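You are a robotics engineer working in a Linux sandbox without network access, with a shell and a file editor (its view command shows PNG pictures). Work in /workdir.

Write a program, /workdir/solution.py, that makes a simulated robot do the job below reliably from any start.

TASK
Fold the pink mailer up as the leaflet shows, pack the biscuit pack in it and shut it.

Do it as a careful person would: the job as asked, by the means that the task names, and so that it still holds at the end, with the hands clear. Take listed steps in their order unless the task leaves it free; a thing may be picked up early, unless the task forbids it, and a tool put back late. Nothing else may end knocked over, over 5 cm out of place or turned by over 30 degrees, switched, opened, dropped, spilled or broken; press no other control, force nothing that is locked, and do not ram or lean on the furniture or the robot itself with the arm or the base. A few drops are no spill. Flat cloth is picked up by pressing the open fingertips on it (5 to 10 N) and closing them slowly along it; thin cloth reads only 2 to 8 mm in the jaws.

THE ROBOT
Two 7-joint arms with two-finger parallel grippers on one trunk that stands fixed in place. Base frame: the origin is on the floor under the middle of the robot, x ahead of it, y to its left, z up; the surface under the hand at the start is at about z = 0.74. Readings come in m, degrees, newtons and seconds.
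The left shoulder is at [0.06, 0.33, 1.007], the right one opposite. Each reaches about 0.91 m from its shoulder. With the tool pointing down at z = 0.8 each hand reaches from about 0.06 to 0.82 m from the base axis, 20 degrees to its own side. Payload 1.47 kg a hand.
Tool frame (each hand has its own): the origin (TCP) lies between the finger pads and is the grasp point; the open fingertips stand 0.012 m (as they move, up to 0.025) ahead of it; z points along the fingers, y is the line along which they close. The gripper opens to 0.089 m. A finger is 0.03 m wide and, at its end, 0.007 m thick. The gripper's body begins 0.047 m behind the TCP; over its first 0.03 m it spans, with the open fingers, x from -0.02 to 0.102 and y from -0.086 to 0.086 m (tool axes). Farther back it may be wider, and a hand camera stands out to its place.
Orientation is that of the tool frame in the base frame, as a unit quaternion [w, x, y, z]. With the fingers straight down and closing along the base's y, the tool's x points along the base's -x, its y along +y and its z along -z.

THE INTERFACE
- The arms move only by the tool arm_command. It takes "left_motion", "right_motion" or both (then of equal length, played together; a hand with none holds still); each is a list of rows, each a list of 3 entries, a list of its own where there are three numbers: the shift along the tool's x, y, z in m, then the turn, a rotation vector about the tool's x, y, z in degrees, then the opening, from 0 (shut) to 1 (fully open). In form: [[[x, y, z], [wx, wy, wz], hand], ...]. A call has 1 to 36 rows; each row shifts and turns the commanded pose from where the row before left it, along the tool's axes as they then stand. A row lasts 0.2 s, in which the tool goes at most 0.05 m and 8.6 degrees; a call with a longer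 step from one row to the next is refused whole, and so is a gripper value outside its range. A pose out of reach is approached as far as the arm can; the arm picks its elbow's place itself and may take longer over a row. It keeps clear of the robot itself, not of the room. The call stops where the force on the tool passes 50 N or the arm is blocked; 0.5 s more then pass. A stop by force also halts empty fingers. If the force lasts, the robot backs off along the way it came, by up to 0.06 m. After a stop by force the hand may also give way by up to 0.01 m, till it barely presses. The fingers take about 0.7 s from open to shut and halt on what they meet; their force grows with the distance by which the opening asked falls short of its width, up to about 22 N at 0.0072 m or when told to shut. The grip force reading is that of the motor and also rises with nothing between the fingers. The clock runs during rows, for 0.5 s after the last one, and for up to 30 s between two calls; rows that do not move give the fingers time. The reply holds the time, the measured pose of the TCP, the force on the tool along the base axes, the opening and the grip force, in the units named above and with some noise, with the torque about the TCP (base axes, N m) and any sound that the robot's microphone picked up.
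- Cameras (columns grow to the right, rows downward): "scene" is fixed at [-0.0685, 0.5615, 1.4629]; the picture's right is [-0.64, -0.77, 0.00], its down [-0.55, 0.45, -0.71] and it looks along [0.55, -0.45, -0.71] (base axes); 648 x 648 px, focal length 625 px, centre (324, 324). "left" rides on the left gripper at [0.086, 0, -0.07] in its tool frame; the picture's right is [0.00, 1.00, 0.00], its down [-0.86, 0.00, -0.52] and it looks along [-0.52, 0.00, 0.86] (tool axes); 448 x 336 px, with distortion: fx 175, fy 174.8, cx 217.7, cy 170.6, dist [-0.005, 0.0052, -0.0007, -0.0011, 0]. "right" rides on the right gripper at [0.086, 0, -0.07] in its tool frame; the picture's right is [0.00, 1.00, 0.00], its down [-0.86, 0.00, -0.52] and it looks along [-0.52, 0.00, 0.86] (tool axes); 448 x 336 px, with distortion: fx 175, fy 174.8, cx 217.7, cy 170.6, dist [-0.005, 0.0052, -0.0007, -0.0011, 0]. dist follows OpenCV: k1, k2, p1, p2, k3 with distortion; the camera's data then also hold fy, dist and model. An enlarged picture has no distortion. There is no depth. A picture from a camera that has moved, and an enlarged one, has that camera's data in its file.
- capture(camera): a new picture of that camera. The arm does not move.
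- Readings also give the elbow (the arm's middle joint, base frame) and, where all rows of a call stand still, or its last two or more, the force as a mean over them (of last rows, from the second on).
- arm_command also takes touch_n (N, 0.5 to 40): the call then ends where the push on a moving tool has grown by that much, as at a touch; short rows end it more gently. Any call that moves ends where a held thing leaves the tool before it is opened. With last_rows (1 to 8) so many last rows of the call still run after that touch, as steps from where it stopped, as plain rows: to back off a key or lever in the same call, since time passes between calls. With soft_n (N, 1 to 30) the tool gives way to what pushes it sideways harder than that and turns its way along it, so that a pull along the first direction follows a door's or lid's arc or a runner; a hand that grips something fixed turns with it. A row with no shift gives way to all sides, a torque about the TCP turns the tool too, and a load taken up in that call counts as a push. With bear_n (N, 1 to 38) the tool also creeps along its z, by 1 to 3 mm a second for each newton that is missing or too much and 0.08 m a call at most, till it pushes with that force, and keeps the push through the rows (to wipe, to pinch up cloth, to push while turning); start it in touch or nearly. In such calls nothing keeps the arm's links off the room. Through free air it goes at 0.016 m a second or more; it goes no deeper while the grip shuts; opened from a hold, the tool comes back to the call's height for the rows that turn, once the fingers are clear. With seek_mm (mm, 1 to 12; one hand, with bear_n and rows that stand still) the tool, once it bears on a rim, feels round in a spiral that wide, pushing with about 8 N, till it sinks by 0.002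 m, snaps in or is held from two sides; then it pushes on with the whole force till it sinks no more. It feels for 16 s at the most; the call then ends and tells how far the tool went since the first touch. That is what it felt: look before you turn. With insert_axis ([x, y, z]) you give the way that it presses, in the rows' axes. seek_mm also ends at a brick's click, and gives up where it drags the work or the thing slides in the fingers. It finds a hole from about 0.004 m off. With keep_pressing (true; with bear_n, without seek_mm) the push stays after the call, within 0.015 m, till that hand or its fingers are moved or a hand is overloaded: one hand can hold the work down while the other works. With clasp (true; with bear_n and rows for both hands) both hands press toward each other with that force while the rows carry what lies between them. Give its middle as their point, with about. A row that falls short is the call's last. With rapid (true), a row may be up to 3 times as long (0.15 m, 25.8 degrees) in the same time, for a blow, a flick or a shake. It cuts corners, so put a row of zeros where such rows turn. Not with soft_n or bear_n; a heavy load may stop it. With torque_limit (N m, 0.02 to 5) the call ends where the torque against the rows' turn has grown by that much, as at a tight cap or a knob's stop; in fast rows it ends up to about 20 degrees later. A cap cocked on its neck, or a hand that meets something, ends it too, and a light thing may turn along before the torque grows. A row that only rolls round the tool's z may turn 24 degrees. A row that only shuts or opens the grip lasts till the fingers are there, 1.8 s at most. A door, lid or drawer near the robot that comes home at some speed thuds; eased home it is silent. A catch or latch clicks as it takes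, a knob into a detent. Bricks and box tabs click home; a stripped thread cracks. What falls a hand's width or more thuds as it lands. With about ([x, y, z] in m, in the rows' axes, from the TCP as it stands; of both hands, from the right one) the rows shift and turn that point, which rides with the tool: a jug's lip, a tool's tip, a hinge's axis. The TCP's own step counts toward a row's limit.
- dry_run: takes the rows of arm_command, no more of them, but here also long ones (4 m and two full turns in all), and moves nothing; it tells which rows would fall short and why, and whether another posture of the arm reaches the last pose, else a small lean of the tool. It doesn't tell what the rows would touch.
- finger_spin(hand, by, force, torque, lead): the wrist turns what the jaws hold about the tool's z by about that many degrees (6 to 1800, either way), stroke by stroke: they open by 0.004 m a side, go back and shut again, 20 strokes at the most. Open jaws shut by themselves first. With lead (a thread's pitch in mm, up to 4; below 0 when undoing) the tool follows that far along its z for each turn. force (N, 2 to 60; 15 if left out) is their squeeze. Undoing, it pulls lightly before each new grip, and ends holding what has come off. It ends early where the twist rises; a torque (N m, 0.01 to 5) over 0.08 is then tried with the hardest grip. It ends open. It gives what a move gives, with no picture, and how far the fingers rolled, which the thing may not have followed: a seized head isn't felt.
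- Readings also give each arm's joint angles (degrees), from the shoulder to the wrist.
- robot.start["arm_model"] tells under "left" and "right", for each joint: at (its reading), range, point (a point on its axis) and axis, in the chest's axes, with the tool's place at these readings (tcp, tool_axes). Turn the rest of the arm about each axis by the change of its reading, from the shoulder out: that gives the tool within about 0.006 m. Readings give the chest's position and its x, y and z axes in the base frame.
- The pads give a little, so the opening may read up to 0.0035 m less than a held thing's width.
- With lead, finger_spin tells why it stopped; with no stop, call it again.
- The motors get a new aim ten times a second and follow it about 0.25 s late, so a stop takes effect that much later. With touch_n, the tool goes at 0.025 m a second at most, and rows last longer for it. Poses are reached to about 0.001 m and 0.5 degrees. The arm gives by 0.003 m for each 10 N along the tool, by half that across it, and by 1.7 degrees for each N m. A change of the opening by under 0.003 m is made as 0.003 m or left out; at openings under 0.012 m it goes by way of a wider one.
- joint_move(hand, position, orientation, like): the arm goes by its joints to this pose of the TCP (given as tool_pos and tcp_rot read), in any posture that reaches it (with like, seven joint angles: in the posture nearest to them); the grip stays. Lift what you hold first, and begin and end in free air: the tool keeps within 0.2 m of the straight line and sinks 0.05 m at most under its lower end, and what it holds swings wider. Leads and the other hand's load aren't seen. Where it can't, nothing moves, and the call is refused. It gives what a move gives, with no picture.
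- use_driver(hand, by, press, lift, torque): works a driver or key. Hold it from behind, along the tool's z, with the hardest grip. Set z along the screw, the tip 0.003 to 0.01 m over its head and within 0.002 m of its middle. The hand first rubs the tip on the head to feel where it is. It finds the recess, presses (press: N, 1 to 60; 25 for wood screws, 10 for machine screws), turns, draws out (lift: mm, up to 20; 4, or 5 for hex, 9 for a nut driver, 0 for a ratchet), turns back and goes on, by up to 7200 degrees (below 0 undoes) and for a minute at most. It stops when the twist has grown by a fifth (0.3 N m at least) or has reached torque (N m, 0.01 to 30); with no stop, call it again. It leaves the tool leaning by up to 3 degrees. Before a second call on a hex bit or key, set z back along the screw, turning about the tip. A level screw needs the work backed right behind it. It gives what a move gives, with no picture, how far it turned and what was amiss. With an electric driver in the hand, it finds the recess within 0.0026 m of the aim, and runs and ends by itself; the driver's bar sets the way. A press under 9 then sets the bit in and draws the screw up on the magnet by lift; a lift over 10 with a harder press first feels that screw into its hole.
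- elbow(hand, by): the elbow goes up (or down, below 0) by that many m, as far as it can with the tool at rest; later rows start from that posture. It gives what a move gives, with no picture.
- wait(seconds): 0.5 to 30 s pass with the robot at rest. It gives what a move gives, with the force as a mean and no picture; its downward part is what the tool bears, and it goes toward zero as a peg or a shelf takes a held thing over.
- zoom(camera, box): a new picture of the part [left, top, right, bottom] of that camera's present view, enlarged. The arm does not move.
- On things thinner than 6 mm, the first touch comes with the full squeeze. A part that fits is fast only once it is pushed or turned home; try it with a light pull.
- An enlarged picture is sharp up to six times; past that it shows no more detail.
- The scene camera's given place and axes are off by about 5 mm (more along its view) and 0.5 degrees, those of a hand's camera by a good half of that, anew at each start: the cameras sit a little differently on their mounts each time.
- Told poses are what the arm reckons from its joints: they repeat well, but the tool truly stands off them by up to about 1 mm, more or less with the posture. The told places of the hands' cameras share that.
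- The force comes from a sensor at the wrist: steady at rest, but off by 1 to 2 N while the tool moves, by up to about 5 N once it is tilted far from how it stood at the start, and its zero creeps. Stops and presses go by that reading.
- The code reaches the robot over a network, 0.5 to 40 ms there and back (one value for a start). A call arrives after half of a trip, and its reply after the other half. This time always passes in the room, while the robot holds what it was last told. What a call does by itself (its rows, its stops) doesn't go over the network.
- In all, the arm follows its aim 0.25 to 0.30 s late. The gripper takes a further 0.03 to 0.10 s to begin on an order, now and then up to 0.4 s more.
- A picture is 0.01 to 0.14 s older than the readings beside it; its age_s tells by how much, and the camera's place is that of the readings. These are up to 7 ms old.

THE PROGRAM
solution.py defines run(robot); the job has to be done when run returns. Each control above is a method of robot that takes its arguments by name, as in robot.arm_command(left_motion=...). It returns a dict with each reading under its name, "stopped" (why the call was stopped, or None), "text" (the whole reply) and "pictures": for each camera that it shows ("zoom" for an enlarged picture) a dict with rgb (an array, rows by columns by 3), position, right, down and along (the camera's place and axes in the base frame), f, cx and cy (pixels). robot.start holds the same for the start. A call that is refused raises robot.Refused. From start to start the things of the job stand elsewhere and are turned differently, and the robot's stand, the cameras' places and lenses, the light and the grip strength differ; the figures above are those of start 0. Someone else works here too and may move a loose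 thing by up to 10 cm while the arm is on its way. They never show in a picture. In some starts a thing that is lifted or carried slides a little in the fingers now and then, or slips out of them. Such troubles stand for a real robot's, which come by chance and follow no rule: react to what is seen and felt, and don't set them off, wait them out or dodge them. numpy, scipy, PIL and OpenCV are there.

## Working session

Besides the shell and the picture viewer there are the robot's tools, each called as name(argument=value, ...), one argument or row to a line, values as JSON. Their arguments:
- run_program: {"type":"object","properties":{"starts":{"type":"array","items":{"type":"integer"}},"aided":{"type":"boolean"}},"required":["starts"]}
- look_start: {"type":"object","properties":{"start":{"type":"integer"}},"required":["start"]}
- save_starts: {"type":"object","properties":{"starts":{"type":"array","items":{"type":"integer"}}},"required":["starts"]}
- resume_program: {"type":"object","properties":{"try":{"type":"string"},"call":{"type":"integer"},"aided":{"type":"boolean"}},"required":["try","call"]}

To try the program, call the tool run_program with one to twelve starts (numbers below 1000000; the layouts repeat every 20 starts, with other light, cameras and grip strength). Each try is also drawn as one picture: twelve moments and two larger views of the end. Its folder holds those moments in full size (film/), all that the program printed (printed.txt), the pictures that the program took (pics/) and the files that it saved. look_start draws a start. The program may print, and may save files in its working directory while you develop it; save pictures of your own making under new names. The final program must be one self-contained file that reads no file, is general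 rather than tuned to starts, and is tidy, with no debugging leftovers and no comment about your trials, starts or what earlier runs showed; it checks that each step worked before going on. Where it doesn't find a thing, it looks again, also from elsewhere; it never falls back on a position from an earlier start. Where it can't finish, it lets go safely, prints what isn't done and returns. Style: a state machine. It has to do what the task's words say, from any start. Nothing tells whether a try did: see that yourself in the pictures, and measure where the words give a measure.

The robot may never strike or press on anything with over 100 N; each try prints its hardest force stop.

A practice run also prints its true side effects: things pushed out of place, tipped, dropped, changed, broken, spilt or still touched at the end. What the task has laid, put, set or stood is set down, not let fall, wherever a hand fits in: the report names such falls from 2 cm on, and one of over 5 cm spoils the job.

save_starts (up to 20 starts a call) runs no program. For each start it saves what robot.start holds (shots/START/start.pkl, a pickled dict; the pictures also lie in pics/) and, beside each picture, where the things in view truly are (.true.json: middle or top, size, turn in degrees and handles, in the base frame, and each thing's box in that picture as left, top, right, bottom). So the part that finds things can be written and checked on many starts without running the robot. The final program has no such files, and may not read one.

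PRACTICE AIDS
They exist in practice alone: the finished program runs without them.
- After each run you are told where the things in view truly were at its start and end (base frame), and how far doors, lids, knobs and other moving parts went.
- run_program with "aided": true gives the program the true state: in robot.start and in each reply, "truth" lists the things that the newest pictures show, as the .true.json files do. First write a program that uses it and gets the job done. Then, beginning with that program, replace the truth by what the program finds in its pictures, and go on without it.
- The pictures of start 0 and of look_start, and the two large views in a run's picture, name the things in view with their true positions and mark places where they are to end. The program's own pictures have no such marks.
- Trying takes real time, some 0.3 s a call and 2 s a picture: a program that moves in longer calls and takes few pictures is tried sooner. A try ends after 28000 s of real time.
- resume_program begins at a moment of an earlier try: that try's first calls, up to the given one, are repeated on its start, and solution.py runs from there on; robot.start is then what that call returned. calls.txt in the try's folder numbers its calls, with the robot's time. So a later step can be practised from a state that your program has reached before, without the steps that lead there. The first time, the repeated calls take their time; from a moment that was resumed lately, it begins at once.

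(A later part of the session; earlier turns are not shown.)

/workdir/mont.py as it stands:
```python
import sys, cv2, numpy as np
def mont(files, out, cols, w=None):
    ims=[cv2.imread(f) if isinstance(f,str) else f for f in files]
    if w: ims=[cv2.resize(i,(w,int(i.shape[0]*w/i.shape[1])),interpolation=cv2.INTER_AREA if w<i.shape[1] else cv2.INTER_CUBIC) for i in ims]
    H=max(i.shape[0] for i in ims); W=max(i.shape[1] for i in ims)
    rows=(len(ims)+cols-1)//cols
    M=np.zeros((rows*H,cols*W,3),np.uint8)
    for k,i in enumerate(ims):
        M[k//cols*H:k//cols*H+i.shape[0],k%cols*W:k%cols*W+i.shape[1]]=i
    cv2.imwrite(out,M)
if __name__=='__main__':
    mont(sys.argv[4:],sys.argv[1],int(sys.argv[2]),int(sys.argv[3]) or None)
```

View /workdir/v/a.png

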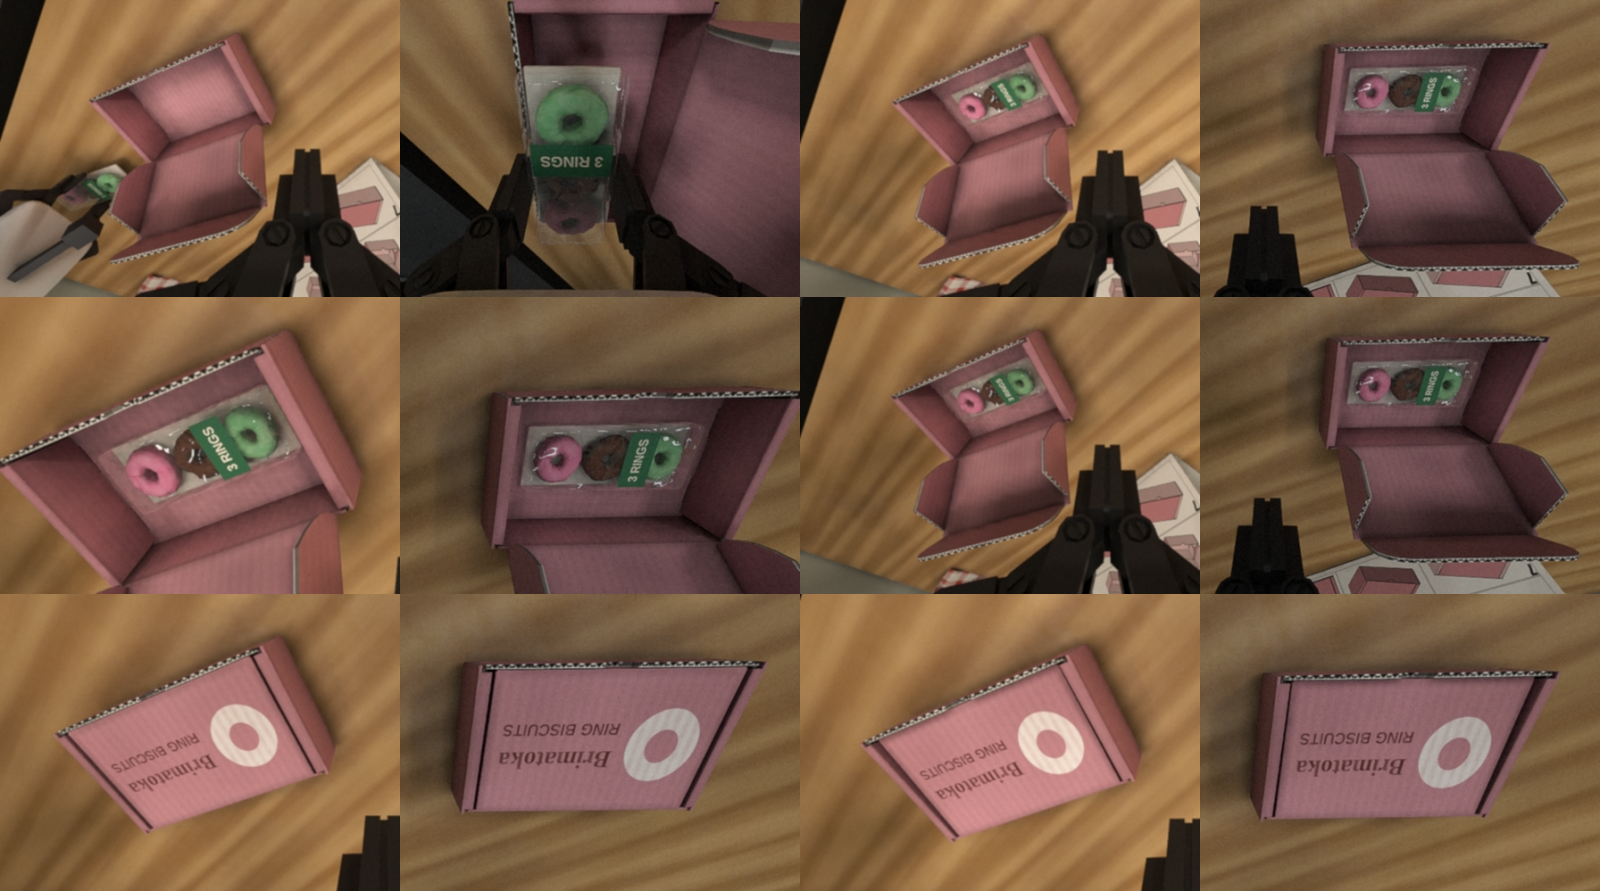

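run_program(
  starts=[260,261,264,265,272,273,278,279],
)

```text
start 260: the program ran to its end; ended at 696 s after 342 calls; force stops 0; side effects: none; picture: runs/103_start260/film.png
truly, at the start (base frame, m): pink mailer middle [0.37, 0.193, 0.741], turned -100.0 degrees; biscuit pack middle [0.523, -0.147, 0.75], turned 0.0 degrees; pink mailer inside top [0.374, 0.192, 0.743], turned -100.0 degrees; pink mailer left inner wall middle [0.401, 0.369, 0.741], turned to 0.0 degrees (shut 90.0, open 0.0); pink mailer left wall top middle [0.396, 0.34, 0.741], turned to 0.0 degrees (shut 90.0, open 0.0); pink mailer left back ear middle [0.466, 0.29, 0.741], turned to 0.0 degrees (shut 90.0, open 0.0); pink mailer right inner wall middle [0.339, 0.016, 0.741], turned to 0.0 degrees (shut 90.0, open 0.0); pink mailer right back ear middle [0.427, 0.068, 0.741], turned to 0.0 degrees (shut 90.0, open 0.0); pink mailer left outer wall middle [0.391, 0.311, 0.741], turned to -0.0 degrees (shut 90.0, open 0.0); pink mailer right lid wing middle [0.507, 0.066, 0.741], turned to 0.0 degrees (shut 90.0, open 0.0); pink mailer right wall top middle [0.344, 0.045, 0.741], turned to 0.0 degrees (shut 90.0, open 0.0); pink mailer left lid wing middle [0.542, 0.265, 0.741], turned to 0.0 degrees (shut 90.0, open 0.0); pink mailer right outer wall middle [0.349, 0.075, 0.741], turned to -0.0 degrees (shut 90.0, open 0.0); pink mailer left front ear middle [0.313, 0.317, 0.741], turned to -0.0 degrees (shut 90.0, open 0.0); mailer leaflet middle [0.771, 0.266, 0.873], turned -83.0 degrees; pink mailer right front ear middle [0.274, 0.095, 0.741], turned to -0.0 degrees (shut 90.0, open 0.0)
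truly, at the end (base frame, m): pink mailer middle [0.416, 0.208, 0.741], turned -121.0 degrees; pink mailer inside top [0.419, 0.206, 0.743], turned -121.0 degrees; pink mailer left wall top middle [0.462, 0.285, 0.795], turned to 81.0 degrees (shut 90.0, open 0.0); pink mailer left front ear middle [0.437, 0.301, 0.767], turned to 89.5 degrees (shut 90.0, open 0.0); pink mailer left outer wall middle [0.464, 0.288, 0.768], turned to 89.5 degrees (shut 90.0, open 0.0); pink mailer left inner wall middle [0.461, 0.282, 0.77], turned to 98.1 degrees (shut 90.0, open 0.0); pink mailer left lid wing middle [0.457, 0.276, 0.773], turned to 97.4 degrees (shut 90.0, open 0.0); pink mailer left back ear middle [0.487, 0.27, 0.766], turned to 89.5 degrees (shut 90.0, open 0.0); pink mailer front wall middle [0.371, 0.235, 0.768], turned to 89.3 degrees (shut 90.0, open 0.0); pink mailer tuck flap middle [0.373, 0.234, 0.767], turned to 88.0 degrees (shut 90.0, open 0.0); pink mailer lid middle [0.416, 0.208, 0.792], turned to 91.5 degrees (shut 90.0, open 0.0); pink mailer right wall top middle [0.37, 0.131, 0.795], turned to 80.6 degrees (shut 90.0, open 0.0); pink mailer right back ear middle [0.395, 0.116, 0.766], turned to 89.5 degrees (shut 90.0, open 0.0); pink mailer back wall middle [0.461, 0.181, 0.768], turned to 91.1 degrees (shut 90.0, open 0.0); pink mailer right outer wall middle [0.368, 0.128, 0.768], turned to 89.5 degrees (shut 90.0, open 0.0); pink mailer right inner wall middle [0.372, 0.134, 0.77], turned to 98.5 degrees (shut 90.0, open 0.0)
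truly, parts that move: pink mailer left inner wall turns from 90 (shut) to 0 (open) degrees: 0 at the start, 0 to 106.4 on the way, 98.1 at the end; pink mailer left wall top turns from 90 (shut) to 0 (open) degrees: 0 at the start, 0 to 99.2 on the way, 81 at the end; pink mailer left back ear turns from 90 (shut) to 0 (open) degrees: 0 at the start, -42.6 to 161.2 on the way, 89.5 at the end; pink mailer right inner wall turns from 90 (shut) to 0 (open) degrees: 0 at the start, 0 to 109.6 on the way, 98.5 at the end; pink mailer right back ear turns from 90 (shut) to 0 (open) degrees: 0 at the start, -42.6 to 163.2 on the way, 89.5 at the end; pink mailer left outer wall turns from 90 (shut) to 0 (open) degrees: -0 at the start, -0 to 90.5 on the way, 89.5 at the end; pink mailer right lid wing turns from 90 (shut) to 0 (open) degrees: 0 at the start, 0 to 161.9 on the way, 93.8 at the end; pink mailer right wall top turns from 90 (shut) to 0 (open) degrees: 0 at the start, 0 to 98.1 on the way, 80.6 at the end
The mailer is folded, packed and shut.

start 261: the program ran to its end; ended at 663 s after 315 calls; force stops 0; side effects: none; picture: runs/103_start261/film.png
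truly, at the start (base frame, m): pink mailer middle [0.406, 0.167, 0.741], turned -64.0 degrees; biscuit pack middle [0.547, -0.172, 0.75], turned 123.0 degrees; pink mailer inside top [0.41, 0.169, 0.743], turned -64.0 degrees; pink mailer left outer wall middle [0.353, 0.275, 0.741], turned to -0.0 degrees (shut 90.0, open 0.0); pink mailer left back ear middle [0.426, 0.302, 0.741], turned to 0.0 degrees (shut 90.0, open 0.0); pink mailer back wall middle [0.477, 0.202, 0.741], turned to -0.0 degrees (shut 90.0, open 0.0); pink mailer left wall top middle [0.34, 0.301, 0.741], turned to 0.0 degrees (shut 90.0, open 0.0); pink mailer left front ear middle [0.287, 0.234, 0.741], turned to -0.0 degrees (shut 90.0, open 0.0); pink mailer left inner wall middle [0.327, 0.328, 0.741], turned to 0.0 degrees (shut 90.0, open 0.0); pink mailer front wall middle [0.336, 0.132, 0.741], turned to 0.0 degrees (shut 90.0, open 0.0); pink mailer left lid wing middle [0.502, 0.327, 0.741], turned to 0.0 degrees (shut 90.0, open 0.0); pink mailer lid middle [0.546, 0.236, 0.741], turned to -0.0 degrees (shut 90.0, open 0.0); pink mailer right front ear middle [0.386, 0.032, 0.741], turned to -0.0 degrees (shut 90.0, open 0.0); pink mailer right inner wall middle [0.486, 0.006, 0.741], turned to 0.0 degrees (shut 90.0, open 0.0); pink mailer right wall top middle [0.473, 0.033, 0.741], turned to 0.0 degrees (shut 90.0, open 0.0); pink mailer right outer wall middle [0.459, 0.059, 0.741], turned to -0.0 degrees (shut 90.0, open 0.0)
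truly, at the end (base frame, m): pink mailer middle [0.451, 0.207, 0.741], turned -116.0 degrees; biscuit pack middle [0.445, 0.207, 0.753], turned 65.0 degrees; pink mailer inside top [0.454, 0.205, 0.743], turned -116.0 degrees; pink mailer left wall top middle [0.49, 0.288, 0.795], turned to 80.7 degrees (shut 90.0, open 0.0); pink mailer left front ear middle [0.463, 0.301, 0.767], turned to 89.4 degrees (shut 90.0, open 0.0); pink mailer left outer wall middle [0.492, 0.291, 0.768], turned to 89.5 degrees (shut 90.0, open 0.0); pink mailer left inner wall middle [0.489, 0.285, 0.77], turned to 98.4 degrees (shut 90.0, open 0.0); pink mailer left lid wing middle [0.486, 0.279, 0.773], turned to 95.4 degrees (shut 90.0, open 0.0); pink mailer left back ear middle [0.517, 0.275, 0.766], turned to 89.5 degrees (shut 90.0, open 0.0); pink mailer front wall middle [0.403, 0.23, 0.768], turned to 89.3 degrees (shut 90.0, open 0.0); pink mailer tuck flap middle [0.406, 0.229, 0.767], turned to 88.0 degrees (shut 90.0, open 0.0); pink mailer lid middle [0.451, 0.207, 0.792], turned to 91.5 degrees (shut 90.0, open 0.0); pink mailer right wall top middle [0.411, 0.126, 0.795], turned to 80.7 degrees (shut 90.0, open 0.0); pink mailer right back ear middle [0.438, 0.113, 0.766], turned to 89.5 degrees (shut 90.0, open 0.0); pink mailer right outer wall middle [0.41, 0.123, 0.768], turned to 89.5 degrees (shut 90.0, open 0.0); pink mailer right inner wall middle [0.413, 0.129, 0.77], turned to 98.4 degrees (shut 90.0, open 0.0)
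truly, parts that move: pink mailer left outer wall turns from 90 (shut) to 0 (open) degrees: -0 at the start, -0 to 90.5 on the way, 89.5 at the end; pink mailer left back ear turns from 90 (shut) to 0 (open) degrees: 0 at the start, -39.7 to 161.7 on the way, 89.5 at the end; pink mailer back wall turns from 90 (shut) to 0 (open) degrees: -0 at the start, -0 to 151.3 on the way, 91.1 at the end; pink mailer left wall top turns from 90 (shut) to 0 (open) degrees: 0 at the start, 0 to 99.2 on the way, 80.7 at the end; pink mailer left front ear turns from 90 (shut) to 0 (open) degrees: -0 at the start, -25.4 to 161.3 on the way, 89.4 at the end; pink mailer left inner wall turns from 90 (shut) to 0 (open) degrees: 0 at the start, 0 to 109.4 on the way, 98.4 at the end; pink mailer front wall turns from 90 (shut) to 0 (open) degrees: 0 at the start, 0 to 145.4 on the way, 89.3 at the end; pink mailer left lid wing turns from 90 (shut) to 0 (open) degrees: 0 at the start, 0 to 164.5 on the way, 95.4 at the end
The mailer is folded, packed and shut.

start 264: the program ran to its end; ended at 705 s after 336 calls; force stops 0; side effects: none; picture: runs/103_start264/film.png
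truly, at the start (base frame, m): pink mailer middle [0.387, 0.172, 0.741], turned -93.0 degrees; biscuit pack middle [0.534, -0.123, 0.75], turned -159.0 degrees; pink mailer inside top [0.391, 0.172, 0.743], turned -93.0 degrees; pink mailer right inner wall middle [0.377, -0.007, 0.741], turned to 0.0 degrees (shut 90.0, open 0.0); pink mailer right wall top middle [0.379, 0.022, 0.741], turned to 0.0 degrees (shut 90.0, open 0.0); pink mailer right outer wall middle [0.38, 0.052, 0.741], turned to -0.0 degrees (shut 90.0, open 0.0); pink mailer right back ear middle [0.458, 0.055, 0.741], turned to 0.0 degrees (shut 90.0, open 0.0); pink mailer right front ear middle [0.303, 0.063, 0.741], turned to -0.0 degrees (shut 90.0, open 0.0); pink mailer front wall middle [0.308, 0.176, 0.741], turned to -0.0 degrees (shut 90.0, open 0.0); pink mailer left front ear middle [0.315, 0.288, 0.741], turned to -0.0 degrees (shut 90.0, open 0.0); pink mailer left outer wall middle [0.393, 0.292, 0.741], turned to -0.0 degrees (shut 90.0, open 0.0); pink mailer left wall top middle [0.395, 0.321, 0.741], turned to 0.0 degrees (shut 90.0, open 0.0); pink mailer right lid wing middle [0.539, 0.062, 0.741], turned to 0.0 degrees (shut 90.0, open 0.0); pink mailer back wall middle [0.466, 0.167, 0.741], turned to -0.0 degrees (shut 90.0, open 0.0); pink mailer left inner wall middle [0.397, 0.351, 0.741], turned to 0.0 degrees (shut 90.0, open 0.0); pink mailer left back ear middle [0.47, 0.28, 0.741], turned to 0.0 degrees (shut 90.0, open 0.0)
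truly, at the end (base frame, m): pink mailer middle [0.437, 0.206, 0.741], turned -119.0 degrees; biscuit pack middle [0.435, 0.209, 0.753], turned -120.0 degrees; pink mailer inside top [0.44, 0.204, 0.743], turned -119.0 degrees; pink mailer left wall top middle [0.48, 0.285, 0.795], turned to 81.0 degrees (shut 90.0, open 0.0); pink mailer left front ear middle [0.453, 0.3, 0.767], turned to 89.5 degrees (shut 90.0, open 0.0); pink mailer left outer wall middle [0.481, 0.288, 0.768], turned to 89.5 degrees (shut 90.0, open 0.0); pink mailer left lid wing middle [0.476, 0.277, 0.773], turned to 92.8 degrees (shut 90.0, open 0.0); pink mailer left inner wall middle [0.478, 0.282, 0.77], turned to 98.2 degrees (shut 90.0, open 0.0); pink mailer left back ear middle [0.505, 0.271, 0.766], turned to 89.5 degrees (shut 90.0, open 0.0); pink mailer front wall middle [0.39, 0.231, 0.768], turned to 89.3 degrees (shut 90.0, open 0.0); pink mailer tuck flap middle [0.393, 0.23, 0.767], turned to 88.0 degrees (shut 90.0, open 0.0); pink mailer lid middle [0.437, 0.206, 0.792], turned to 91.5 degrees (shut 90.0, open 0.0); pink mailer right wall top middle [0.393, 0.127, 0.795], turned to 81.2 degrees (shut 90.0, open 0.0); pink mailer right back ear middle [0.419, 0.113, 0.766], turned to 89.5 degrees (shut 90.0, open 0.0); pink mailer right outer wall middle [0.392, 0.124, 0.768], turned to 89.5 degrees (shut 90.0, open 0.0); pink mailer right inner wall middle [0.395, 0.13, 0.77], turned to 97.9 degrees (shut 90.0, open 0.0)
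truly, parts that move: pink mailer right inner wall turns from 90 (shut) to 0 (open) degrees: 0 at the start, 0 to 109.1 on the way, 97.9 at the end; pink mailer right wall top turns from 90 (shut) to 0 (open) degrees: 0 at the start, 0 to 98.8 on the way, 81.2 at the end; pink mailer right outer wall turns from 90 (shut) to 0 (open) degrees: -0 at the start, -0.1 to 90.6 on the way, 89.5 at the end; pink mailer right back ear turns from 90 (shut) to 0 (open) degrees: 0 at the start, -42.5 to 164.5 on the way, 89.5 at the end; pink mailer right front ear turns from 90 (shut) to 0 (open) degrees: -0 at the start, -24 to 160 on the way, 89.4 at the end; pink mailer front wall turns from 90 (shut) to 0 (open) degrees: -0 at the start, -0 to 144.9 on the way, 89.3 at the end; pink mailer left front ear turns from 90 (shut) to 0 (open) degrees: -0 at the start, -24 to 160.9 on the way, 89.5 at the end; pink mailer left outer wall turns from 90 (shut) to 0 (open) degrees: -0 at the start, -0 to 90.5 on the way, 89.5 at the end
Setback in "carry": it found no way there; nothing moved
The mailer is folded, packed and shut.

start 265: the program ran to its end; ended at 675 s after 320 calls; force stops 0; side effects: none; picture: runs/103_start265/film.png
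truly, at the start (base frame, m): pink mailer middle [0.34, 0.161, 0.741], turned -86.0 degrees; biscuit pack middle [0.497, -0.123, 0.75], turned 128.0 degrees; pink mailer inside top [0.344, 0.161, 0.743], turned -86.0 degrees; pink mailer left back ear middle [0.41, 0.278, 0.741], turned to 0.0 degrees (shut 90.0, open 0.0); pink mailer back wall middle [0.419, 0.166, 0.741], turned to -0.0 degrees (shut 90.0, open 0.0); pink mailer left outer wall middle [0.332, 0.281, 0.741], turned to -0.0 degrees (shut 90.0, open 0.0); pink mailer left lid wing middle [0.49, 0.272, 0.741], turned to 0.0 degrees (shut 90.0, open 0.0); pink mailer left wall top middle [0.33, 0.31, 0.741], turned to 0.0 degrees (shut 90.0, open 0.0); pink mailer lid middle [0.496, 0.171, 0.741], turned to -0.0 degrees (shut 90.0, open 0.0); pink mailer left inner wall middle [0.328, 0.34, 0.741], turned to 0.0 degrees (shut 90.0, open 0.0); pink mailer right inner wall middle [0.351, -0.018, 0.741], turned to 0.0 degrees (shut 90.0, open 0.0); pink mailer right wall top middle [0.349, 0.011, 0.741], turned to 0.0 degrees (shut 90.0, open 0.0); pink mailer left front ear middle [0.255, 0.268, 0.741], turned to -0.0 degrees (shut 90.0, open 0.0); pink mailer front wall middle [0.261, 0.156, 0.741], turned to -0.0 degrees (shut 90.0, open 0.0); pink mailer right outer wall middle [0.347, 0.041, 0.741], turned to -0.0 degrees (shut 90.0, open 0.0); pink mailer right back ear middle [0.424, 0.053, 0.741], turned to 0.0 degrees (shut 90.0, open 0.0)
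truly, at the end (base frame, m): pink mailer middle [0.387, 0.206, 0.741], turned -115.0 degrees; biscuit pack middle [0.383, 0.209, 0.753], turned 66.0 degrees; pink mailer inside top [0.39, 0.205, 0.743], turned -115.0 degrees; pink mailer left wall top middle [0.424, 0.288, 0.795], turned to 81.1 degrees (shut 90.0, open 0.0); pink mailer left front ear middle [0.397, 0.301, 0.767], turned to 89.5 degrees (shut 90.0, open 0.0); pink mailer left outer wall middle [0.426, 0.291, 0.768], turned to 89.5 degrees (shut 90.0, open 0.0); pink mailer left inner wall middle [0.423, 0.285, 0.77], turned to 98.0 degrees (shut 90.0, open 0.0); pink mailer left lid wing middle [0.421, 0.279, 0.773], turned to 94.1 degrees (shut 90.0, open 0.0); pink mailer left back ear middle [0.451, 0.276, 0.766], turned to 89.5 degrees (shut 90.0, open 0.0); pink mailer lid middle [0.387, 0.206, 0.792], turned to 91.5 degrees (shut 90.0, open 0.0); pink mailer front wall middle [0.339, 0.229, 0.768], turned to 89.3 degrees (shut 90.0, open 0.0); pink mailer tuck flap middle [0.341, 0.227, 0.767], turned to 88.0 degrees (shut 90.0, open 0.0); pink mailer right wall top middle [0.349, 0.125, 0.795], turned to 81.4 degrees (shut 90.0, open 0.0); pink mailer right back ear middle [0.375, 0.112, 0.766], turned to 89.5 degrees (shut 90.0, open 0.0); pink mailer back wall middle [0.434, 0.185, 0.768], turned to 91.1 degrees (shut 90.0, open 0.0); pink mailer right outer wall middle [0.347, 0.122, 0.768], turned to 89.5 degrees (shut 90.0, open 0.0)
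truly, parts that move: pink mailer left back ear turns from 90 (shut) to 0 (open) degrees: 0 at the start, -47.8 to 161.2 on the way, 89.5 at the end; pink mailer back wall turns from 90 (shut) to 0 (open) degrees: -0 at the start, -0 to 153.3 on the way, 91.1 at the end; pink mailer left outer wall turns from 90 (shut) to 0 (open) degrees: -0 at the start, -0 to 90.6 on the way, 89.5 at the end; pink mailer left lid wing turns from 90 (shut) to 0 (open) degrees: 0 at the start, 0 to 162.4 on the way, 94.1 at the end; pink mailer left wall top turns from 90 (shut) to 0 (open) degrees: 0 at the start, 0 to 99.1 on the way, 81.1 at the end; pink mailer lid turns from 90 (shut) to 0 (open) degrees: -0 at the start, -48.6 to 91.5 on the way, 91.5 at the end; pink mailer left inner wall turns from 90 (shut) to 0 (open) degrees: 0 at the start, 0 to 109.2 on the way, 98 at the end; pink mailer right inner wall turns from 90 (shut) to 0 (open) degrees: 0 at the start, 0 to 104.1 on the way, 97.8 at the end
The mailer is folded, packed and shut.

start 272: the program ran to its end; ended at 715 s after 354 calls; force stops 0; side effects: none; picture: runs/103_start272/film.png
truly, at the start (base frame, m): pink mailer middle [0.32, 0.181, 0.741], turned -101.0 degrees; biscuit pack middle [0.486, -0.204, 0.75], turned -151.0 degrees; pink mailer inside top [0.324, 0.18, 0.743], turned -101.0 degrees; pink mailer left lid wing middle [0.495, 0.248, 0.741], turned to 0.0 degrees (shut 90.0, open 0.0); pink mailer left back ear middle [0.419, 0.275, 0.741], turned to 0.0 degrees (shut 90.0, open 0.0); pink mailer left inner wall middle [0.356, 0.356, 0.741], turned to 0.0 degrees (shut 90.0, open 0.0); pink mailer left wall top middle [0.35, 0.327, 0.741], turned to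 0.0 degrees (shut 90.0, open 0.0); pink mailer left outer wall middle [0.344, 0.298, 0.741], turned to -0.0 degrees (shut 90.0, open 0.0); pink mailer right lid wing middle [0.454, 0.05, 0.741], turned to 0.0 degrees (shut 90.0, open 0.0); pink mailer lid middle [0.474, 0.149, 0.741], turned to -0.0 degrees (shut 90.0, open 0.0); pink mailer back wall middle [0.398, 0.165, 0.741], turned to -0.0 degrees (shut 90.0, open 0.0); pink mailer right back ear middle [0.374, 0.055, 0.741], turned to 0.0 degrees (shut 90.0, open 0.0); pink mailer tuck flap middle [0.546, 0.135, 0.741], turned to -0.0 degrees (shut 90.0, open 0.0); pink mailer right inner wall middle [0.285, 0.005, 0.741], turned to 0.0 degrees (shut 90.0, open 0.0); pink mailer left front ear middle [0.267, 0.306, 0.741], turned to -0.0 degrees (shut 90.0, open 0.0); pink mailer right wall top middle [0.291, 0.034, 0.741], turned to 0.0 degrees (shut 90.0, open 0.0)
truly, at the end (base frame, m): pink mailer middle [0.385, 0.205, 0.741], turned -117.0 degrees; pink mailer inside top [0.389, 0.203, 0.743], turned -117.0 degrees; pink mailer left wall top middle [0.426, 0.285, 0.795], turned to 81.4 degrees (shut 90.0, open 0.0); pink mailer left front ear middle [0.399, 0.299, 0.767], turned to 89.4 degrees (shut 90.0, open 0.0); pink mailer left outer wall middle [0.428, 0.288, 0.768], turned to 89.5 degrees (shut 90.0, open 0.0); pink mailer left inner wall middle [0.424, 0.282, 0.77], turned to 97.7 degrees (shut 90.0, open 0.0); pink mailer left lid wing middle [0.422, 0.276, 0.773], turned to 93.4 degrees (shut 90.0, open 0.0); pink mailer left back ear middle [0.452, 0.272, 0.766], turned to 89.5 degrees (shut 90.0, open 0.0); pink mailer lid middle [0.386, 0.204, 0.792], turned to 91.5 degrees (shut 90.0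, open 0.0); pink mailer front wall middle [0.338, 0.229, 0.768], turned to 89.3 degrees (shut 90.0, open 0.0); pink mailer tuck flap middle [0.341, 0.227, 0.767], turned to 88.0 degrees (shut 90.0, open 0.0); pink mailer right wall top middle [0.344, 0.124, 0.795], turned to 80.8 degrees (shut 90.0, open 0.0); pink mailer right back ear middle [0.371, 0.111, 0.766], turned to 89.5 degrees (shut 90.0, open 0.0); pink mailer back wall middle [0.432, 0.181, 0.768], turned to 91.1 degrees (shut 90.0, open 0.0); pink mailer right outer wall middle [0.343, 0.121, 0.768], turned to 89.5 degrees (shut 90.0, open 0.0); pink mailer right inner wall middle [0.346, 0.128, 0.77], turned to 98.3 degrees (shut 90.0, open 0.0)
truly, parts that move: pink mailer left lid wing turns from 90 (shut) to 0 (open) degrees: 0 at the start, 0 to 161.2 on the way, 93.4 at the end; pink mailer left back ear turns from 90 (shut) to 0 (open) degrees: 0 at the start, -44.3 to 161.5 on the way, 89.5 at the end; pink mailer left inner wall turns from 90 (shut) to 0 (open) degrees: 0 at the start, 0 to 109.2 on the way, 97.7 at the end; pink mailer left wall top turns from 90 (shut) to 0 (open) degrees: 0 at the start, 0 to 99.2 on the way, 81.4 at the end; pink mailer left outer wall turns from 90 (shut) to 0 (open) degrees: -0 at the start, -0 to 90.5 on the way, 89.5 at the end; pink mailer right lid wing turns from 90 (shut) to 0 (open) degrees: 0 at the start, 0 to 162.1 on the way, 94.1 at the end; pink mailer lid turns from 90 (shut) to 0 (open) degrees: -0 at the start, -48.6 to 91.5 on the way, 91.5 at the end; pink mailer back wall turns from 90 (shut) to 0 (open) degrees: -0 at the start, -0 to 152.4 on the way, 91.1 at the end
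Setback in "carry": it found no way there; nothing moved
The mailer is folded, packed and shut.

start 273: the program ran to its end; ended at 661 s after 314 calls; force stops 0; side effects: none; picture: runs/103_start273/film.png
truly, at the start (base frame, m): pink mailer middle [0.332, 0.211, 0.741], turned -93.0 degrees; biscuit pack middle [0.444, -0.201, 0.75], turned 76.0 degrees; pink mailer inside top [0.336, 0.211, 0.743], turned -93.0 degrees; pink mailer back wall middle [0.411, 0.207, 0.741], turned to -0.0 degrees (shut 90.0, open 0.0); pink mailer left back ear middle [0.416, 0.32, 0.741], turned to 0.0 degrees (shut 90.0, open 0.0); pink mailer left outer wall middle [0.339, 0.331, 0.741], turned to -0.0 degrees (shut 90.0, open 0.0); pink mailer left wall top middle [0.341, 0.361, 0.741], turned to 0.0 degrees (shut 90.0, open 0.0); pink mailer left lid wing middle [0.495, 0.304, 0.741], turned to 0.0 degrees (shut 90.0, open 0.0); pink mailer lid middle [0.489, 0.203, 0.741], turned to -0.0 degrees (shut 90.0, open 0.0); pink mailer left inner wall middle [0.342, 0.39, 0.741], turned to 0.0 degrees (shut 90.0, open 0.0); pink mailer left front ear middle [0.261, 0.328, 0.741], turned to -0.0 degrees (shut 90.0, open 0.0); pink mailer front wall middle [0.254, 0.216, 0.741], turned to -0.0 degrees (shut 90.0, open 0.0); pink mailer right back ear middle [0.404, 0.095, 0.741], turned to 0.0 degrees (shut 90.0, open 0.0); pink mailer right outer wall middle [0.326, 0.092, 0.741], turned to -0.0 degrees (shut 90.0, open 0.0); pink mailer right lid wing middle [0.484, 0.102, 0.741], turned to 0.0 degrees (shut 90.0, open 0.0); pink mailer tuck flap middle [0.562, 0.199, 0.741], turned to -0.0 degrees (shut 90.0, open 0.0)
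truly, at the end (base frame, m): pink mailer middle [0.386, 0.206, 0.741], turned -114.0 degrees; biscuit pack middle [0.386, 0.207, 0.753], turned 66.0 degrees; pink mailer inside top [0.39, 0.205, 0.743], turned -114.0 degrees; pink mailer left wall top middle [0.422, 0.289, 0.795], turned to 81.0 degrees (shut 90.0, open 0.0); pink mailer left front ear middle [0.395, 0.301, 0.767], turned to 89.4 degrees (shut 90.0, open 0.0); pink mailer left outer wall middle [0.424, 0.292, 0.768], turned to 89.5 degrees (shut 90.0, open 0.0); pink mailer left inner wall middle [0.421, 0.286, 0.77], turned to 98.1 degrees (shut 90.0, open 0.0); pink mailer left lid wing middle [0.419, 0.28, 0.773], turned to 93.5 degrees (shut 90.0, open 0.0); pink mailer left back ear middle [0.449, 0.277, 0.766], turned to 89.5 degrees (shut 90.0, open 0.0); pink mailer lid middle [0.387, 0.206, 0.792], turned to 91.5 degrees (shut 90.0, open 0.0); pink mailer front wall middle [0.338, 0.228, 0.768], turned to 89.3 degrees (shut 90.0, open 0.0); pink mailer tuck flap middle [0.34, 0.227, 0.767], turned to 88.0 degrees (shut 90.0, open 0.0); pink mailer right wall top middle [0.35, 0.124, 0.795], turned to 81.0 degrees (shut 90.0, open 0.0); pink mailer right back ear middle [0.376, 0.112, 0.766], turned to 89.5 degrees (shut 90.0, open 0.0); pink mailer back wall middle [0.434, 0.185, 0.768], turned to 91.1 degrees (shut 90.0, open 0.0); pink mailer right outer wall middle [0.348, 0.121, 0.768], turned to 89.5 degrees (shut 90.0, open 0.0)
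truly, parts that move: pink mailer back wall turns from 90 (shut) to 0 (open) degrees: -0 at the start, -0 to 150.8 on the way, 91.1 at the end; pink mailer left back ear turns from 90 (shut) to 0 (open) degrees: 0 at the start, -37.9 to 163 on the way, 89.5 at the end; pink mailer left outer wall turns from 90 (shut) to 0 (open) degrees: -0 at the start, -0 to 90.5 on the way, 89.5 at the end; pink mailer left wall top turns from 90 (shut) to 0 (open) degrees: 0 at the start, 0 to 99.1 on the way, 81 at the end; pink mailer left lid wing turns from 90 (shut) to 0 (open) degrees: 0 at the start, 0 to 161.5 on the way, 93.5 at the end; pink mailer lid turns from 90 (shut) to 0 (open) degrees: -0 at the start, -48.6 to 91.5 on the way, 91.5 at the end; pink mailer left inner wall turns from 90 (shut) to 0 (open) degrees: 0 at the start, 0 to 109 on the way, 98.1 at the end; pink mailer left front ear turns from 90 (shut) to 0 (open) degrees: -0 at the start, -22.2 to 160.6 on the way, 89.4 at the end
The mailer is folded, packed and shut.

start 278: the program ran to its end; ended at 657 s after 313 calls; force stops 0; side effects: none; picture: runs/103_start278/film.png
truly, at the start (base frame, m): pink mailer middle [0.311, 0.166, 0.741], turned -78.0 degrees; biscuit pack middle [0.491, -0.173, 0.75], turned 25.0 degrees; pink mailer inside top [0.315, 0.167, 0.743], turned -78.0 degrees; pink mailer right inner wall middle [0.35, -0.009, 0.741], turned to 0.0 degrees (shut 90.0, open 0.0); pink mailer right wall top middle [0.343, 0.02, 0.741], turned to 0.0 degrees (shut 90.0, open 0.0); pink mailer right back ear middle [0.411, 0.073, 0.741], turned to 0.0 degrees (shut 90.0, open 0.0); pink mailer right outer wall middle [0.337, 0.049, 0.741], turned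 to -0.0 degrees (shut 90.0, open 0.0); pink mailer left back ear middle [0.363, 0.293, 0.741], turned to 0.0 degrees (shut 90.0, open 0.0); pink mailer right lid wing middle [0.487, 0.101, 0.741], turned to 0.0 degrees (shut 90.0, open 0.0); pink mailer left lid wing middle [0.443, 0.299, 0.741], turned to 0.0 degrees (shut 90.0, open 0.0); pink mailer left outer wall middle [0.285, 0.283, 0.741], turned to -0.0 degrees (shut 90.0, open 0.0); pink mailer left wall top middle [0.279, 0.313, 0.741], turned to 0.0 degrees (shut 90.0, open 0.0); pink mailer left inner wall middle [0.272, 0.341, 0.741], turned to 0.0 degrees (shut 90.0, open 0.0); pink mailer back wall middle [0.388, 0.183, 0.741], turned to -0.0 degrees (shut 90.0, open 0.0); pink mailer right front ear middle [0.26, 0.039, 0.741], turned to -0.0 degrees (shut 90.0, open 0.0); pink mailer lid middle [0.464, 0.2, 0.741], turned to -0.0 degrees (shut 90.0, open 0.0)
truly, at the end (base frame, m): pink mailer middle [0.39, 0.205, 0.741], turned -115.0 degrees; biscuit pack middle [0.388, 0.206, 0.753], turned 65.0 degrees; pink mailer inside top [0.393, 0.204, 0.743], turned -115.0 degrees; pink mailer left wall top middle [0.428, 0.287, 0.795], turned to 80.8 degrees (shut 90.0, open 0.0); pink mailer left front ear middle [0.4, 0.3, 0.767], turned to 89.4 degrees (shut 90.0, open 0.0); pink mailer left outer wall middle [0.429, 0.29, 0.768], turned to 89.5 degrees (shut 90.0, open 0.0); pink mailer left inner wall middle [0.426, 0.284, 0.77], turned to 98.3 degrees (shut 90.0, open 0.0); pink mailer left lid wing middle [0.424, 0.278, 0.773], turned to 93.7 degrees (shut 90.0, open 0.0); pink mailer left back ear middle [0.454, 0.275, 0.766], turned to 89.5 degrees (shut 90.0, open 0.0); pink mailer lid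 middle [0.39, 0.205, 0.792], turned to 91.5 degrees (shut 90.0, open 0.0); pink mailer front wall middle [0.342, 0.228, 0.768], turned to 89.3 degrees (shut 90.0, open 0.0); pink mailer tuck flap middle [0.344, 0.226, 0.767], turned to 88.0 degrees (shut 90.0, open 0.0); pink mailer right wall top middle [0.352, 0.123, 0.795], turned to 80.8 degrees (shut 90.0, open 0.0); pink mailer right back ear middle [0.378, 0.111, 0.766], turned to 89.5 degrees (shut 90.0, open 0.0); pink mailer back wall middle [0.437, 0.183, 0.768], turned to 91.1 degrees (shut 90.0, open 0.0); pink mailer right outer wall middle [0.35, 0.12, 0.768], turned to 89.5 degrees (shut 90.0, open 0.0)
truly, parts that move: pink mailer right inner wall turns from 90 (shut) to 0 (open) degrees: 0 at the start, 0 to 109.1 on the way, 98.3 at the end; pink mailer right wall top turns from 90 (shut) to 0 (open) degrees: 0 at the start, 0 to 98.4 on the way, 80.8 at the end; pink mailer right back ear turns from 90 (shut) to 0 (open) degrees: 0 at the start, -49.4 to 164.6 on the way, 89.5 at the end; pink mailer right outer wall turns from 90 (shut) to 0 (open) degrees: -0 at the start, -0.1 to 90.6 on the way, 89.5 at the end; pink mailer left back ear turns from 90 (shut) to 0 (open) degrees: 0 at the start, -49.4 to 162 on the way, 89.5 at the end; pink mailer right lid wing turns from 90 (shut) to 0 (open) degrees: 0 at the start, 0 to 165.7 on the way, 96.6 at the end; pink mailer left lid wing turns from 90 (shut) to 0 (open) degrees: 0 at the start, 0 to 162.1 on the way, 93.7 at the end; pink mailer left outer wall turns from 90 (shut) to 0 (open) degrees: -0 at the start, -0 to 90.5 on the way, 89.5 at the end
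The mailer is folded, packed and shut.

start 279: the program ran to its end; ended at 660 s after 318 calls; force stops 0; side effects: none; picture: runs/103_start279/film.png
truly, at the start (base frame, m): pink mailer middle [0.385, 0.194, 0.741], turned -94.0 degrees; biscuit pack middle [0.545, -0.118, 0.75], turned 140.0 degrees; pink mailer inside top [0.389, 0.194, 0.743], turned -94.0 degrees; pink mailer left back ear middle [0.47, 0.301, 0.741], turned to 0.0 degrees (shut 90.0, open 0.0); pink mailer left outer wall middle [0.393, 0.314, 0.741], turned to -0.0 degrees (shut 90.0, open 0.0); pink mailer left wall top middle [0.395, 0.344, 0.741], turned to 0.0 degrees (shut 90.0, open 0.0); pink mailer left inner wall middle [0.397, 0.373, 0.741], turned to 0.0 degrees (shut 90.0, open 0.0); pink mailer left lid wing middle [0.548, 0.285, 0.741], turned to 0.0 degrees (shut 90.0, open 0.0); pink mailer back wall middle [0.464, 0.189, 0.741], turned to -0.0 degrees (shut 90.0, open 0.0); pink mailer left front ear middle [0.315, 0.312, 0.741], turned to -0.0 degrees (shut 90.0, open 0.0); pink mailer lid middle [0.541, 0.184, 0.741], turned to -0.0 degrees (shut 90.0, open 0.0); pink mailer front wall middle [0.306, 0.199, 0.741], turned to -0.0 degrees (shut 90.0, open 0.0); pink mailer tuck flap middle [0.615, 0.179, 0.741], turned to -0.0 degrees (shut 90.0, open 0.0); pink mailer right back ear middle [0.455, 0.077, 0.741], turned to 0.0 degrees (shut 90.0, open 0.0); pink mailer right lid wing middle [0.535, 0.083, 0.741], turned to 0.0 degrees (shut 90.0, open 0.0); pink mailer right outer wall middle [0.377, 0.074, 0.741], turned to -0.0 degrees (shut 90.0, open 0.0)
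truly, at the end (base frame, m): pink mailer middle [0.432, 0.208, 0.741], turned -116.0 degrees; biscuit pack middle [0.429, 0.21, 0.753], turned 65.0 degrees; pink mailer inside top [0.436, 0.206, 0.743], turned -116.0 degrees; pink mailer left wall top middle [0.471, 0.289, 0.795], turned to 80.8 degrees (shut 90.0, open 0.0); pink mailer left front ear middle [0.444, 0.302, 0.767], turned to 89.4 degrees (shut 90.0, open 0.0); pink mailer left outer wall middle [0.473, 0.292, 0.768], turned to 89.5 degrees (shut 90.0, open 0.0); pink mailer left inner wall middle [0.47, 0.286, 0.77], turned to 98.3 degrees (shut 90.0, open 0.0); pink mailer left lid wing middle [0.468, 0.28, 0.773], turned to 93.6 degrees (shut 90.0, open 0.0); pink mailer left back ear middle [0.497, 0.276, 0.766], turned to 89.5 degrees (shut 90.0, open 0.0); pink mailer front wall middle [0.384, 0.231, 0.768], turned to 89.3 degrees (shut 90.0, open 0.0); pink mailer tuck flap middle [0.387, 0.23, 0.767], turned to 88.0 degrees (shut 90.0, open 0.0); pink mailer lid middle [0.432, 0.208, 0.792], turned to 91.5 degrees (shut 90.0, open 0.0); pink mailer right wall top middle [0.393, 0.127, 0.795], turned to 80.8 degrees (shut 90.0, open 0.0); pink mailer right back ear middle [0.419, 0.114, 0.766], turned to 89.5 degrees (shut 90.0, open 0.0); pink mailer right outer wall middle [0.391, 0.124, 0.768], turned to 89.5 degrees (shut 90.0, open 0.0); pink mailer back wall middle [0.479, 0.185, 0.768], turned to 91.1 degrees (shut 90.0, open 0.0)
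truly, parts that move: pink mailer left back ear turns from 90 (shut) to 0 (open) degrees: 0 at the start, -40.8 to 162.5 on the way, 89.5 at the end; pink mailer left outer wall turns from 90 (shut) to 0 (open) degrees: -0 at the start, -0 to 90.5 on the way, 89.5 at the end; pink mailer left wall top turns from 90 (shut) to 0 (open) degrees: 0 at the start, 0 to 99.2 on the way, 80.8 at the end; pink mailer left inner wall turns from 90 (shut) to 0 (open) degrees: 0 at the start, 0 to 107.9 on the way, 98.3 at the end; pink mailer left lid wing turns from 90 (shut) to 0 (open) degrees: 0 at the start, 0 to 161.5 on the way, 93.6 at the end; pink mailer back wall turns from 90 (shut) to 0 (open) degrees: -0 at the start, -0 to 151.6 on the way, 91.1 at the end; pink mailer left front ear turns from 90 (shut) to 0 (open) degrees: -0 at the start, -26.5 to 159.9 on the way, 89.4 at the end; pink mailer lid turns from 90 (shut) to 0 (open) degrees: -0 at the start, -48.5 to 91.5 on the way, 91.5 at the end
The mailer is folded, packed and shut.
```

```bash
cd /workdir; f() { ls runs/103_start$1/pics/*zoom.png | tail -6 | sed -n '1p;2p;5p;6p'; }; python mont.py v/a.png 4 400 $(f 260) $(f 272); for s in 264 272 261; do echo == $s; grep -n "" runs/103_start$s/calls.txt | awk '$2>150 && $2<225' | cut -d: -f2- | tr '\n' ';' | sed 's/arm_command/ac/g'; echo; done; cmp solution.py final_101.py && cmp solution.py runs/103_start279/solution.py && echo same
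```

```text
== 264
87 150.3 s ac;88 152.1 s ac;89 160.6 s wait;90 163.8 s ac;91 166.5 s ac;92 168.6 s joint_move;93 169.4 s ac;94 169.4 s zoom;95 169.4 s zoom;96 176.9 s joint_move;97 177.7 s ac;98 180.7 s ac;99 182.6 s joint_move;100 183.4 s ac;101 185.2 s ac;102 189.7 s joint_move;103 190.5 s ac;104 190.5 s zoom;105 190.5 s zoom;106 190.6 s zoom;107 200.3 s joint_move;108 201.1 s ac;109 203.3 s joint_move;110 204.9 s ac;111 204.9 s zoom;112 204.9 s zoom;113 213.1 s joint_move;114 214.7 s ac;115 216.9 s joint_move;116 218.5 s ac;117 219.5 s joint_move;118 220.3 s ac;119 222.6 s joint_move;120 223.8 s ac;
== 272
98 150.6 s joint_move;99 151.7 s ac;100 153.4 s ac;101 155.4 s ac;102 156.9 s ac;103 159.9 s ac;104 163.6 s ac;105 166.6 s ac;106 172.1 s ac;107 173.9 s ac;108 182.4 s wait;109 185.5 s ac;110 188.1 s ac;111 190.1 s joint_move;112 190.8 s ac;113 190.8 s zoom;114 190.8 s zoom;115 198.7 s joint_move;116 199.4 s ac;117 202.4 s ac;118 204.4 s joint_move;119 205.2 s ac;120 206.9 s ac;121 211.2 s joint_move;122 212.0 s ac;123 212.0 s zoom;124 212.0 s zoom;125 212.1 s zoom;126 222.6 s joint_move;127 223.4 s ac;
== 261
88 155.4 s wait;89 158.5 s ac;90 161.9 s ac;91 164.1 s joint_move;92 164.9 s ac;93 164.9 s zoom;94 164.9 s zoom;95 172.2 s joint_move;96 173.0 s ac;97 175.9 s ac;98 177.8 s joint_move;99 179.4 s ac;100 181.0 s joint_move;101 182.2 s ac;102 183.3 s ac;103 183.3 s zoom;104 183.4 s zoom;105 187.4 s ac;106 192.2 s ac;107 193.5 s joint_move;108 195.1 s ac;109 195.1 s zoom;110 202.0 s zoom;111 209.1 s joint_move;112 209.8 s ac;113 211.6 s ac;114 215.4 s ac;115 218.9 s wait;116 221.4 s ac;117 223.2 s joint_move;118 224.0 s ac;119 224.0 s zoom;
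same
```

View /workdir/v/a.png

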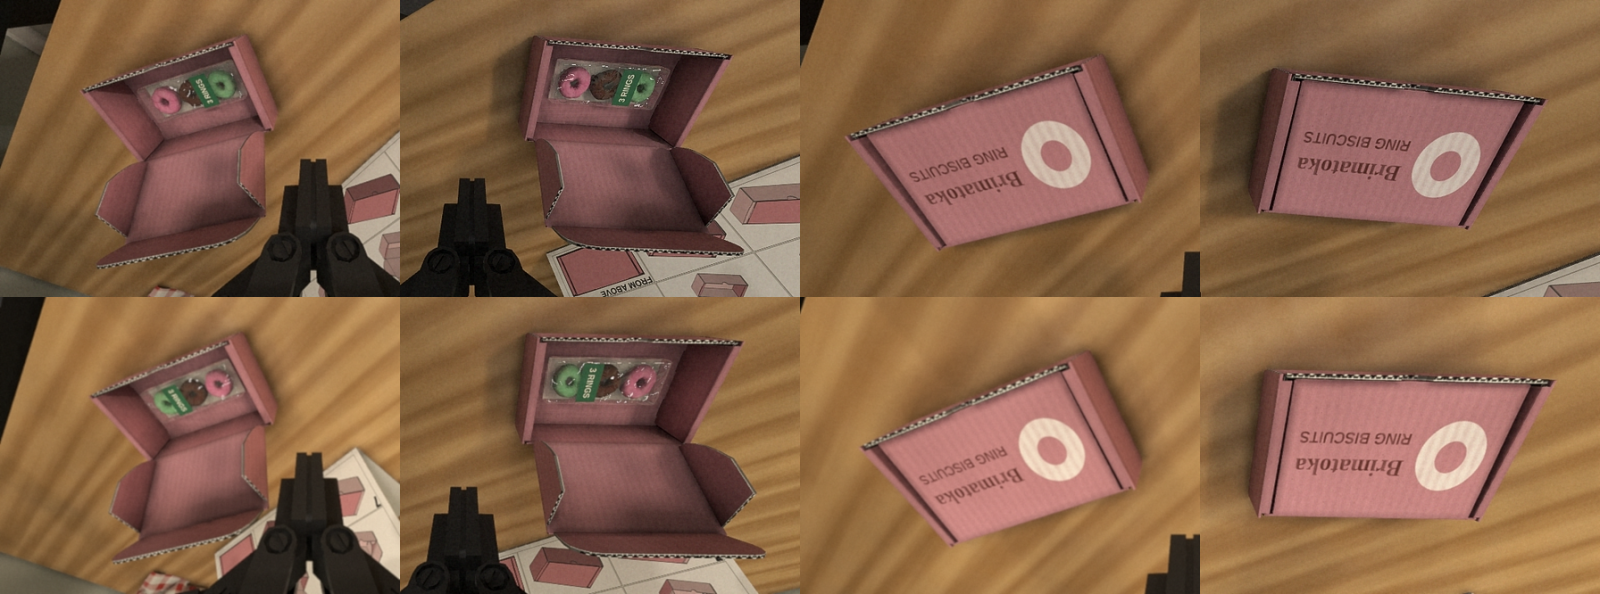

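View /workdir/runs/103_start272/film.png

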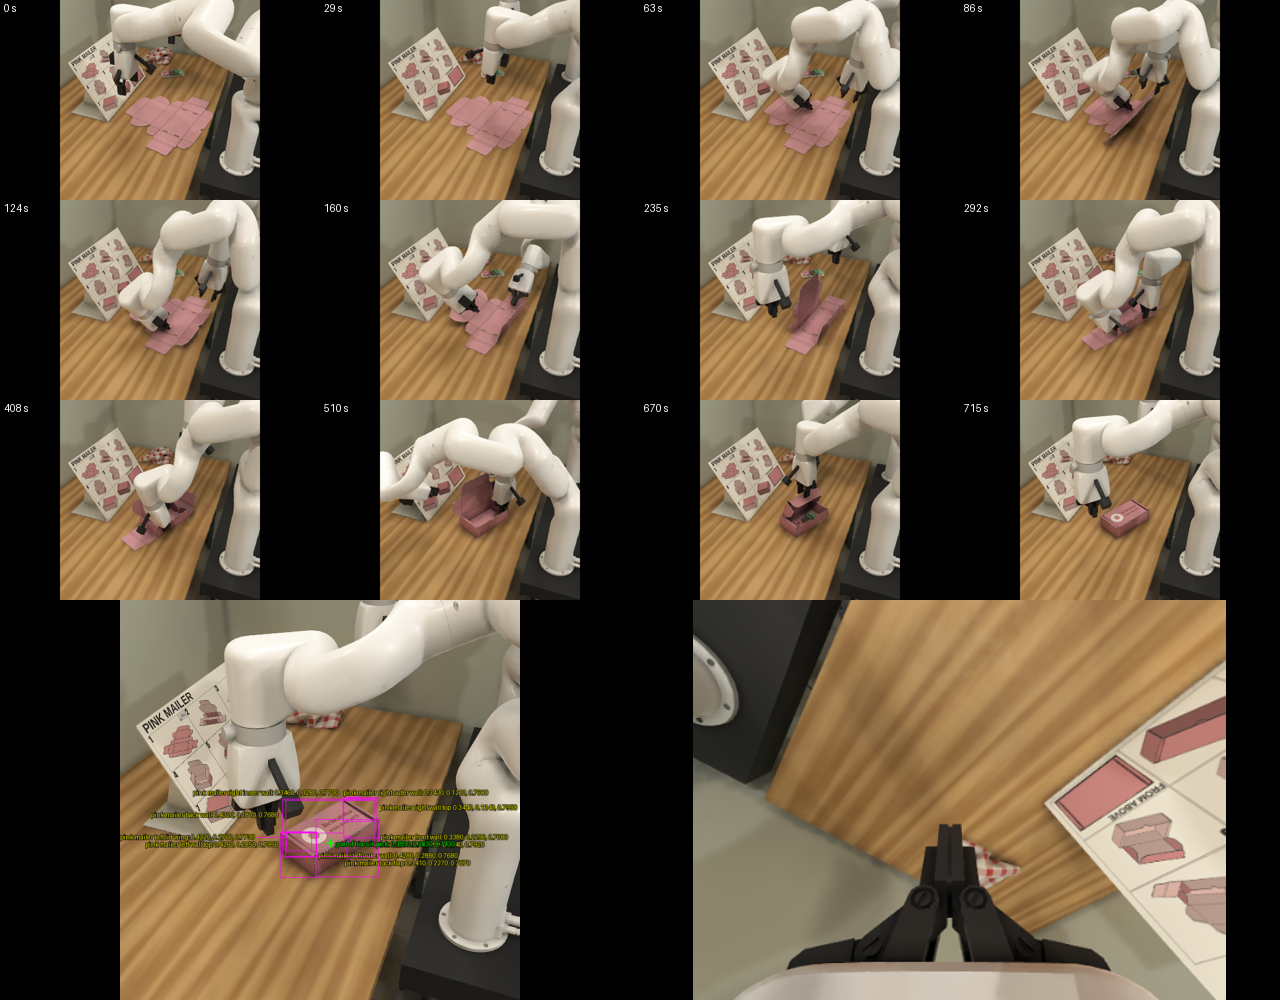

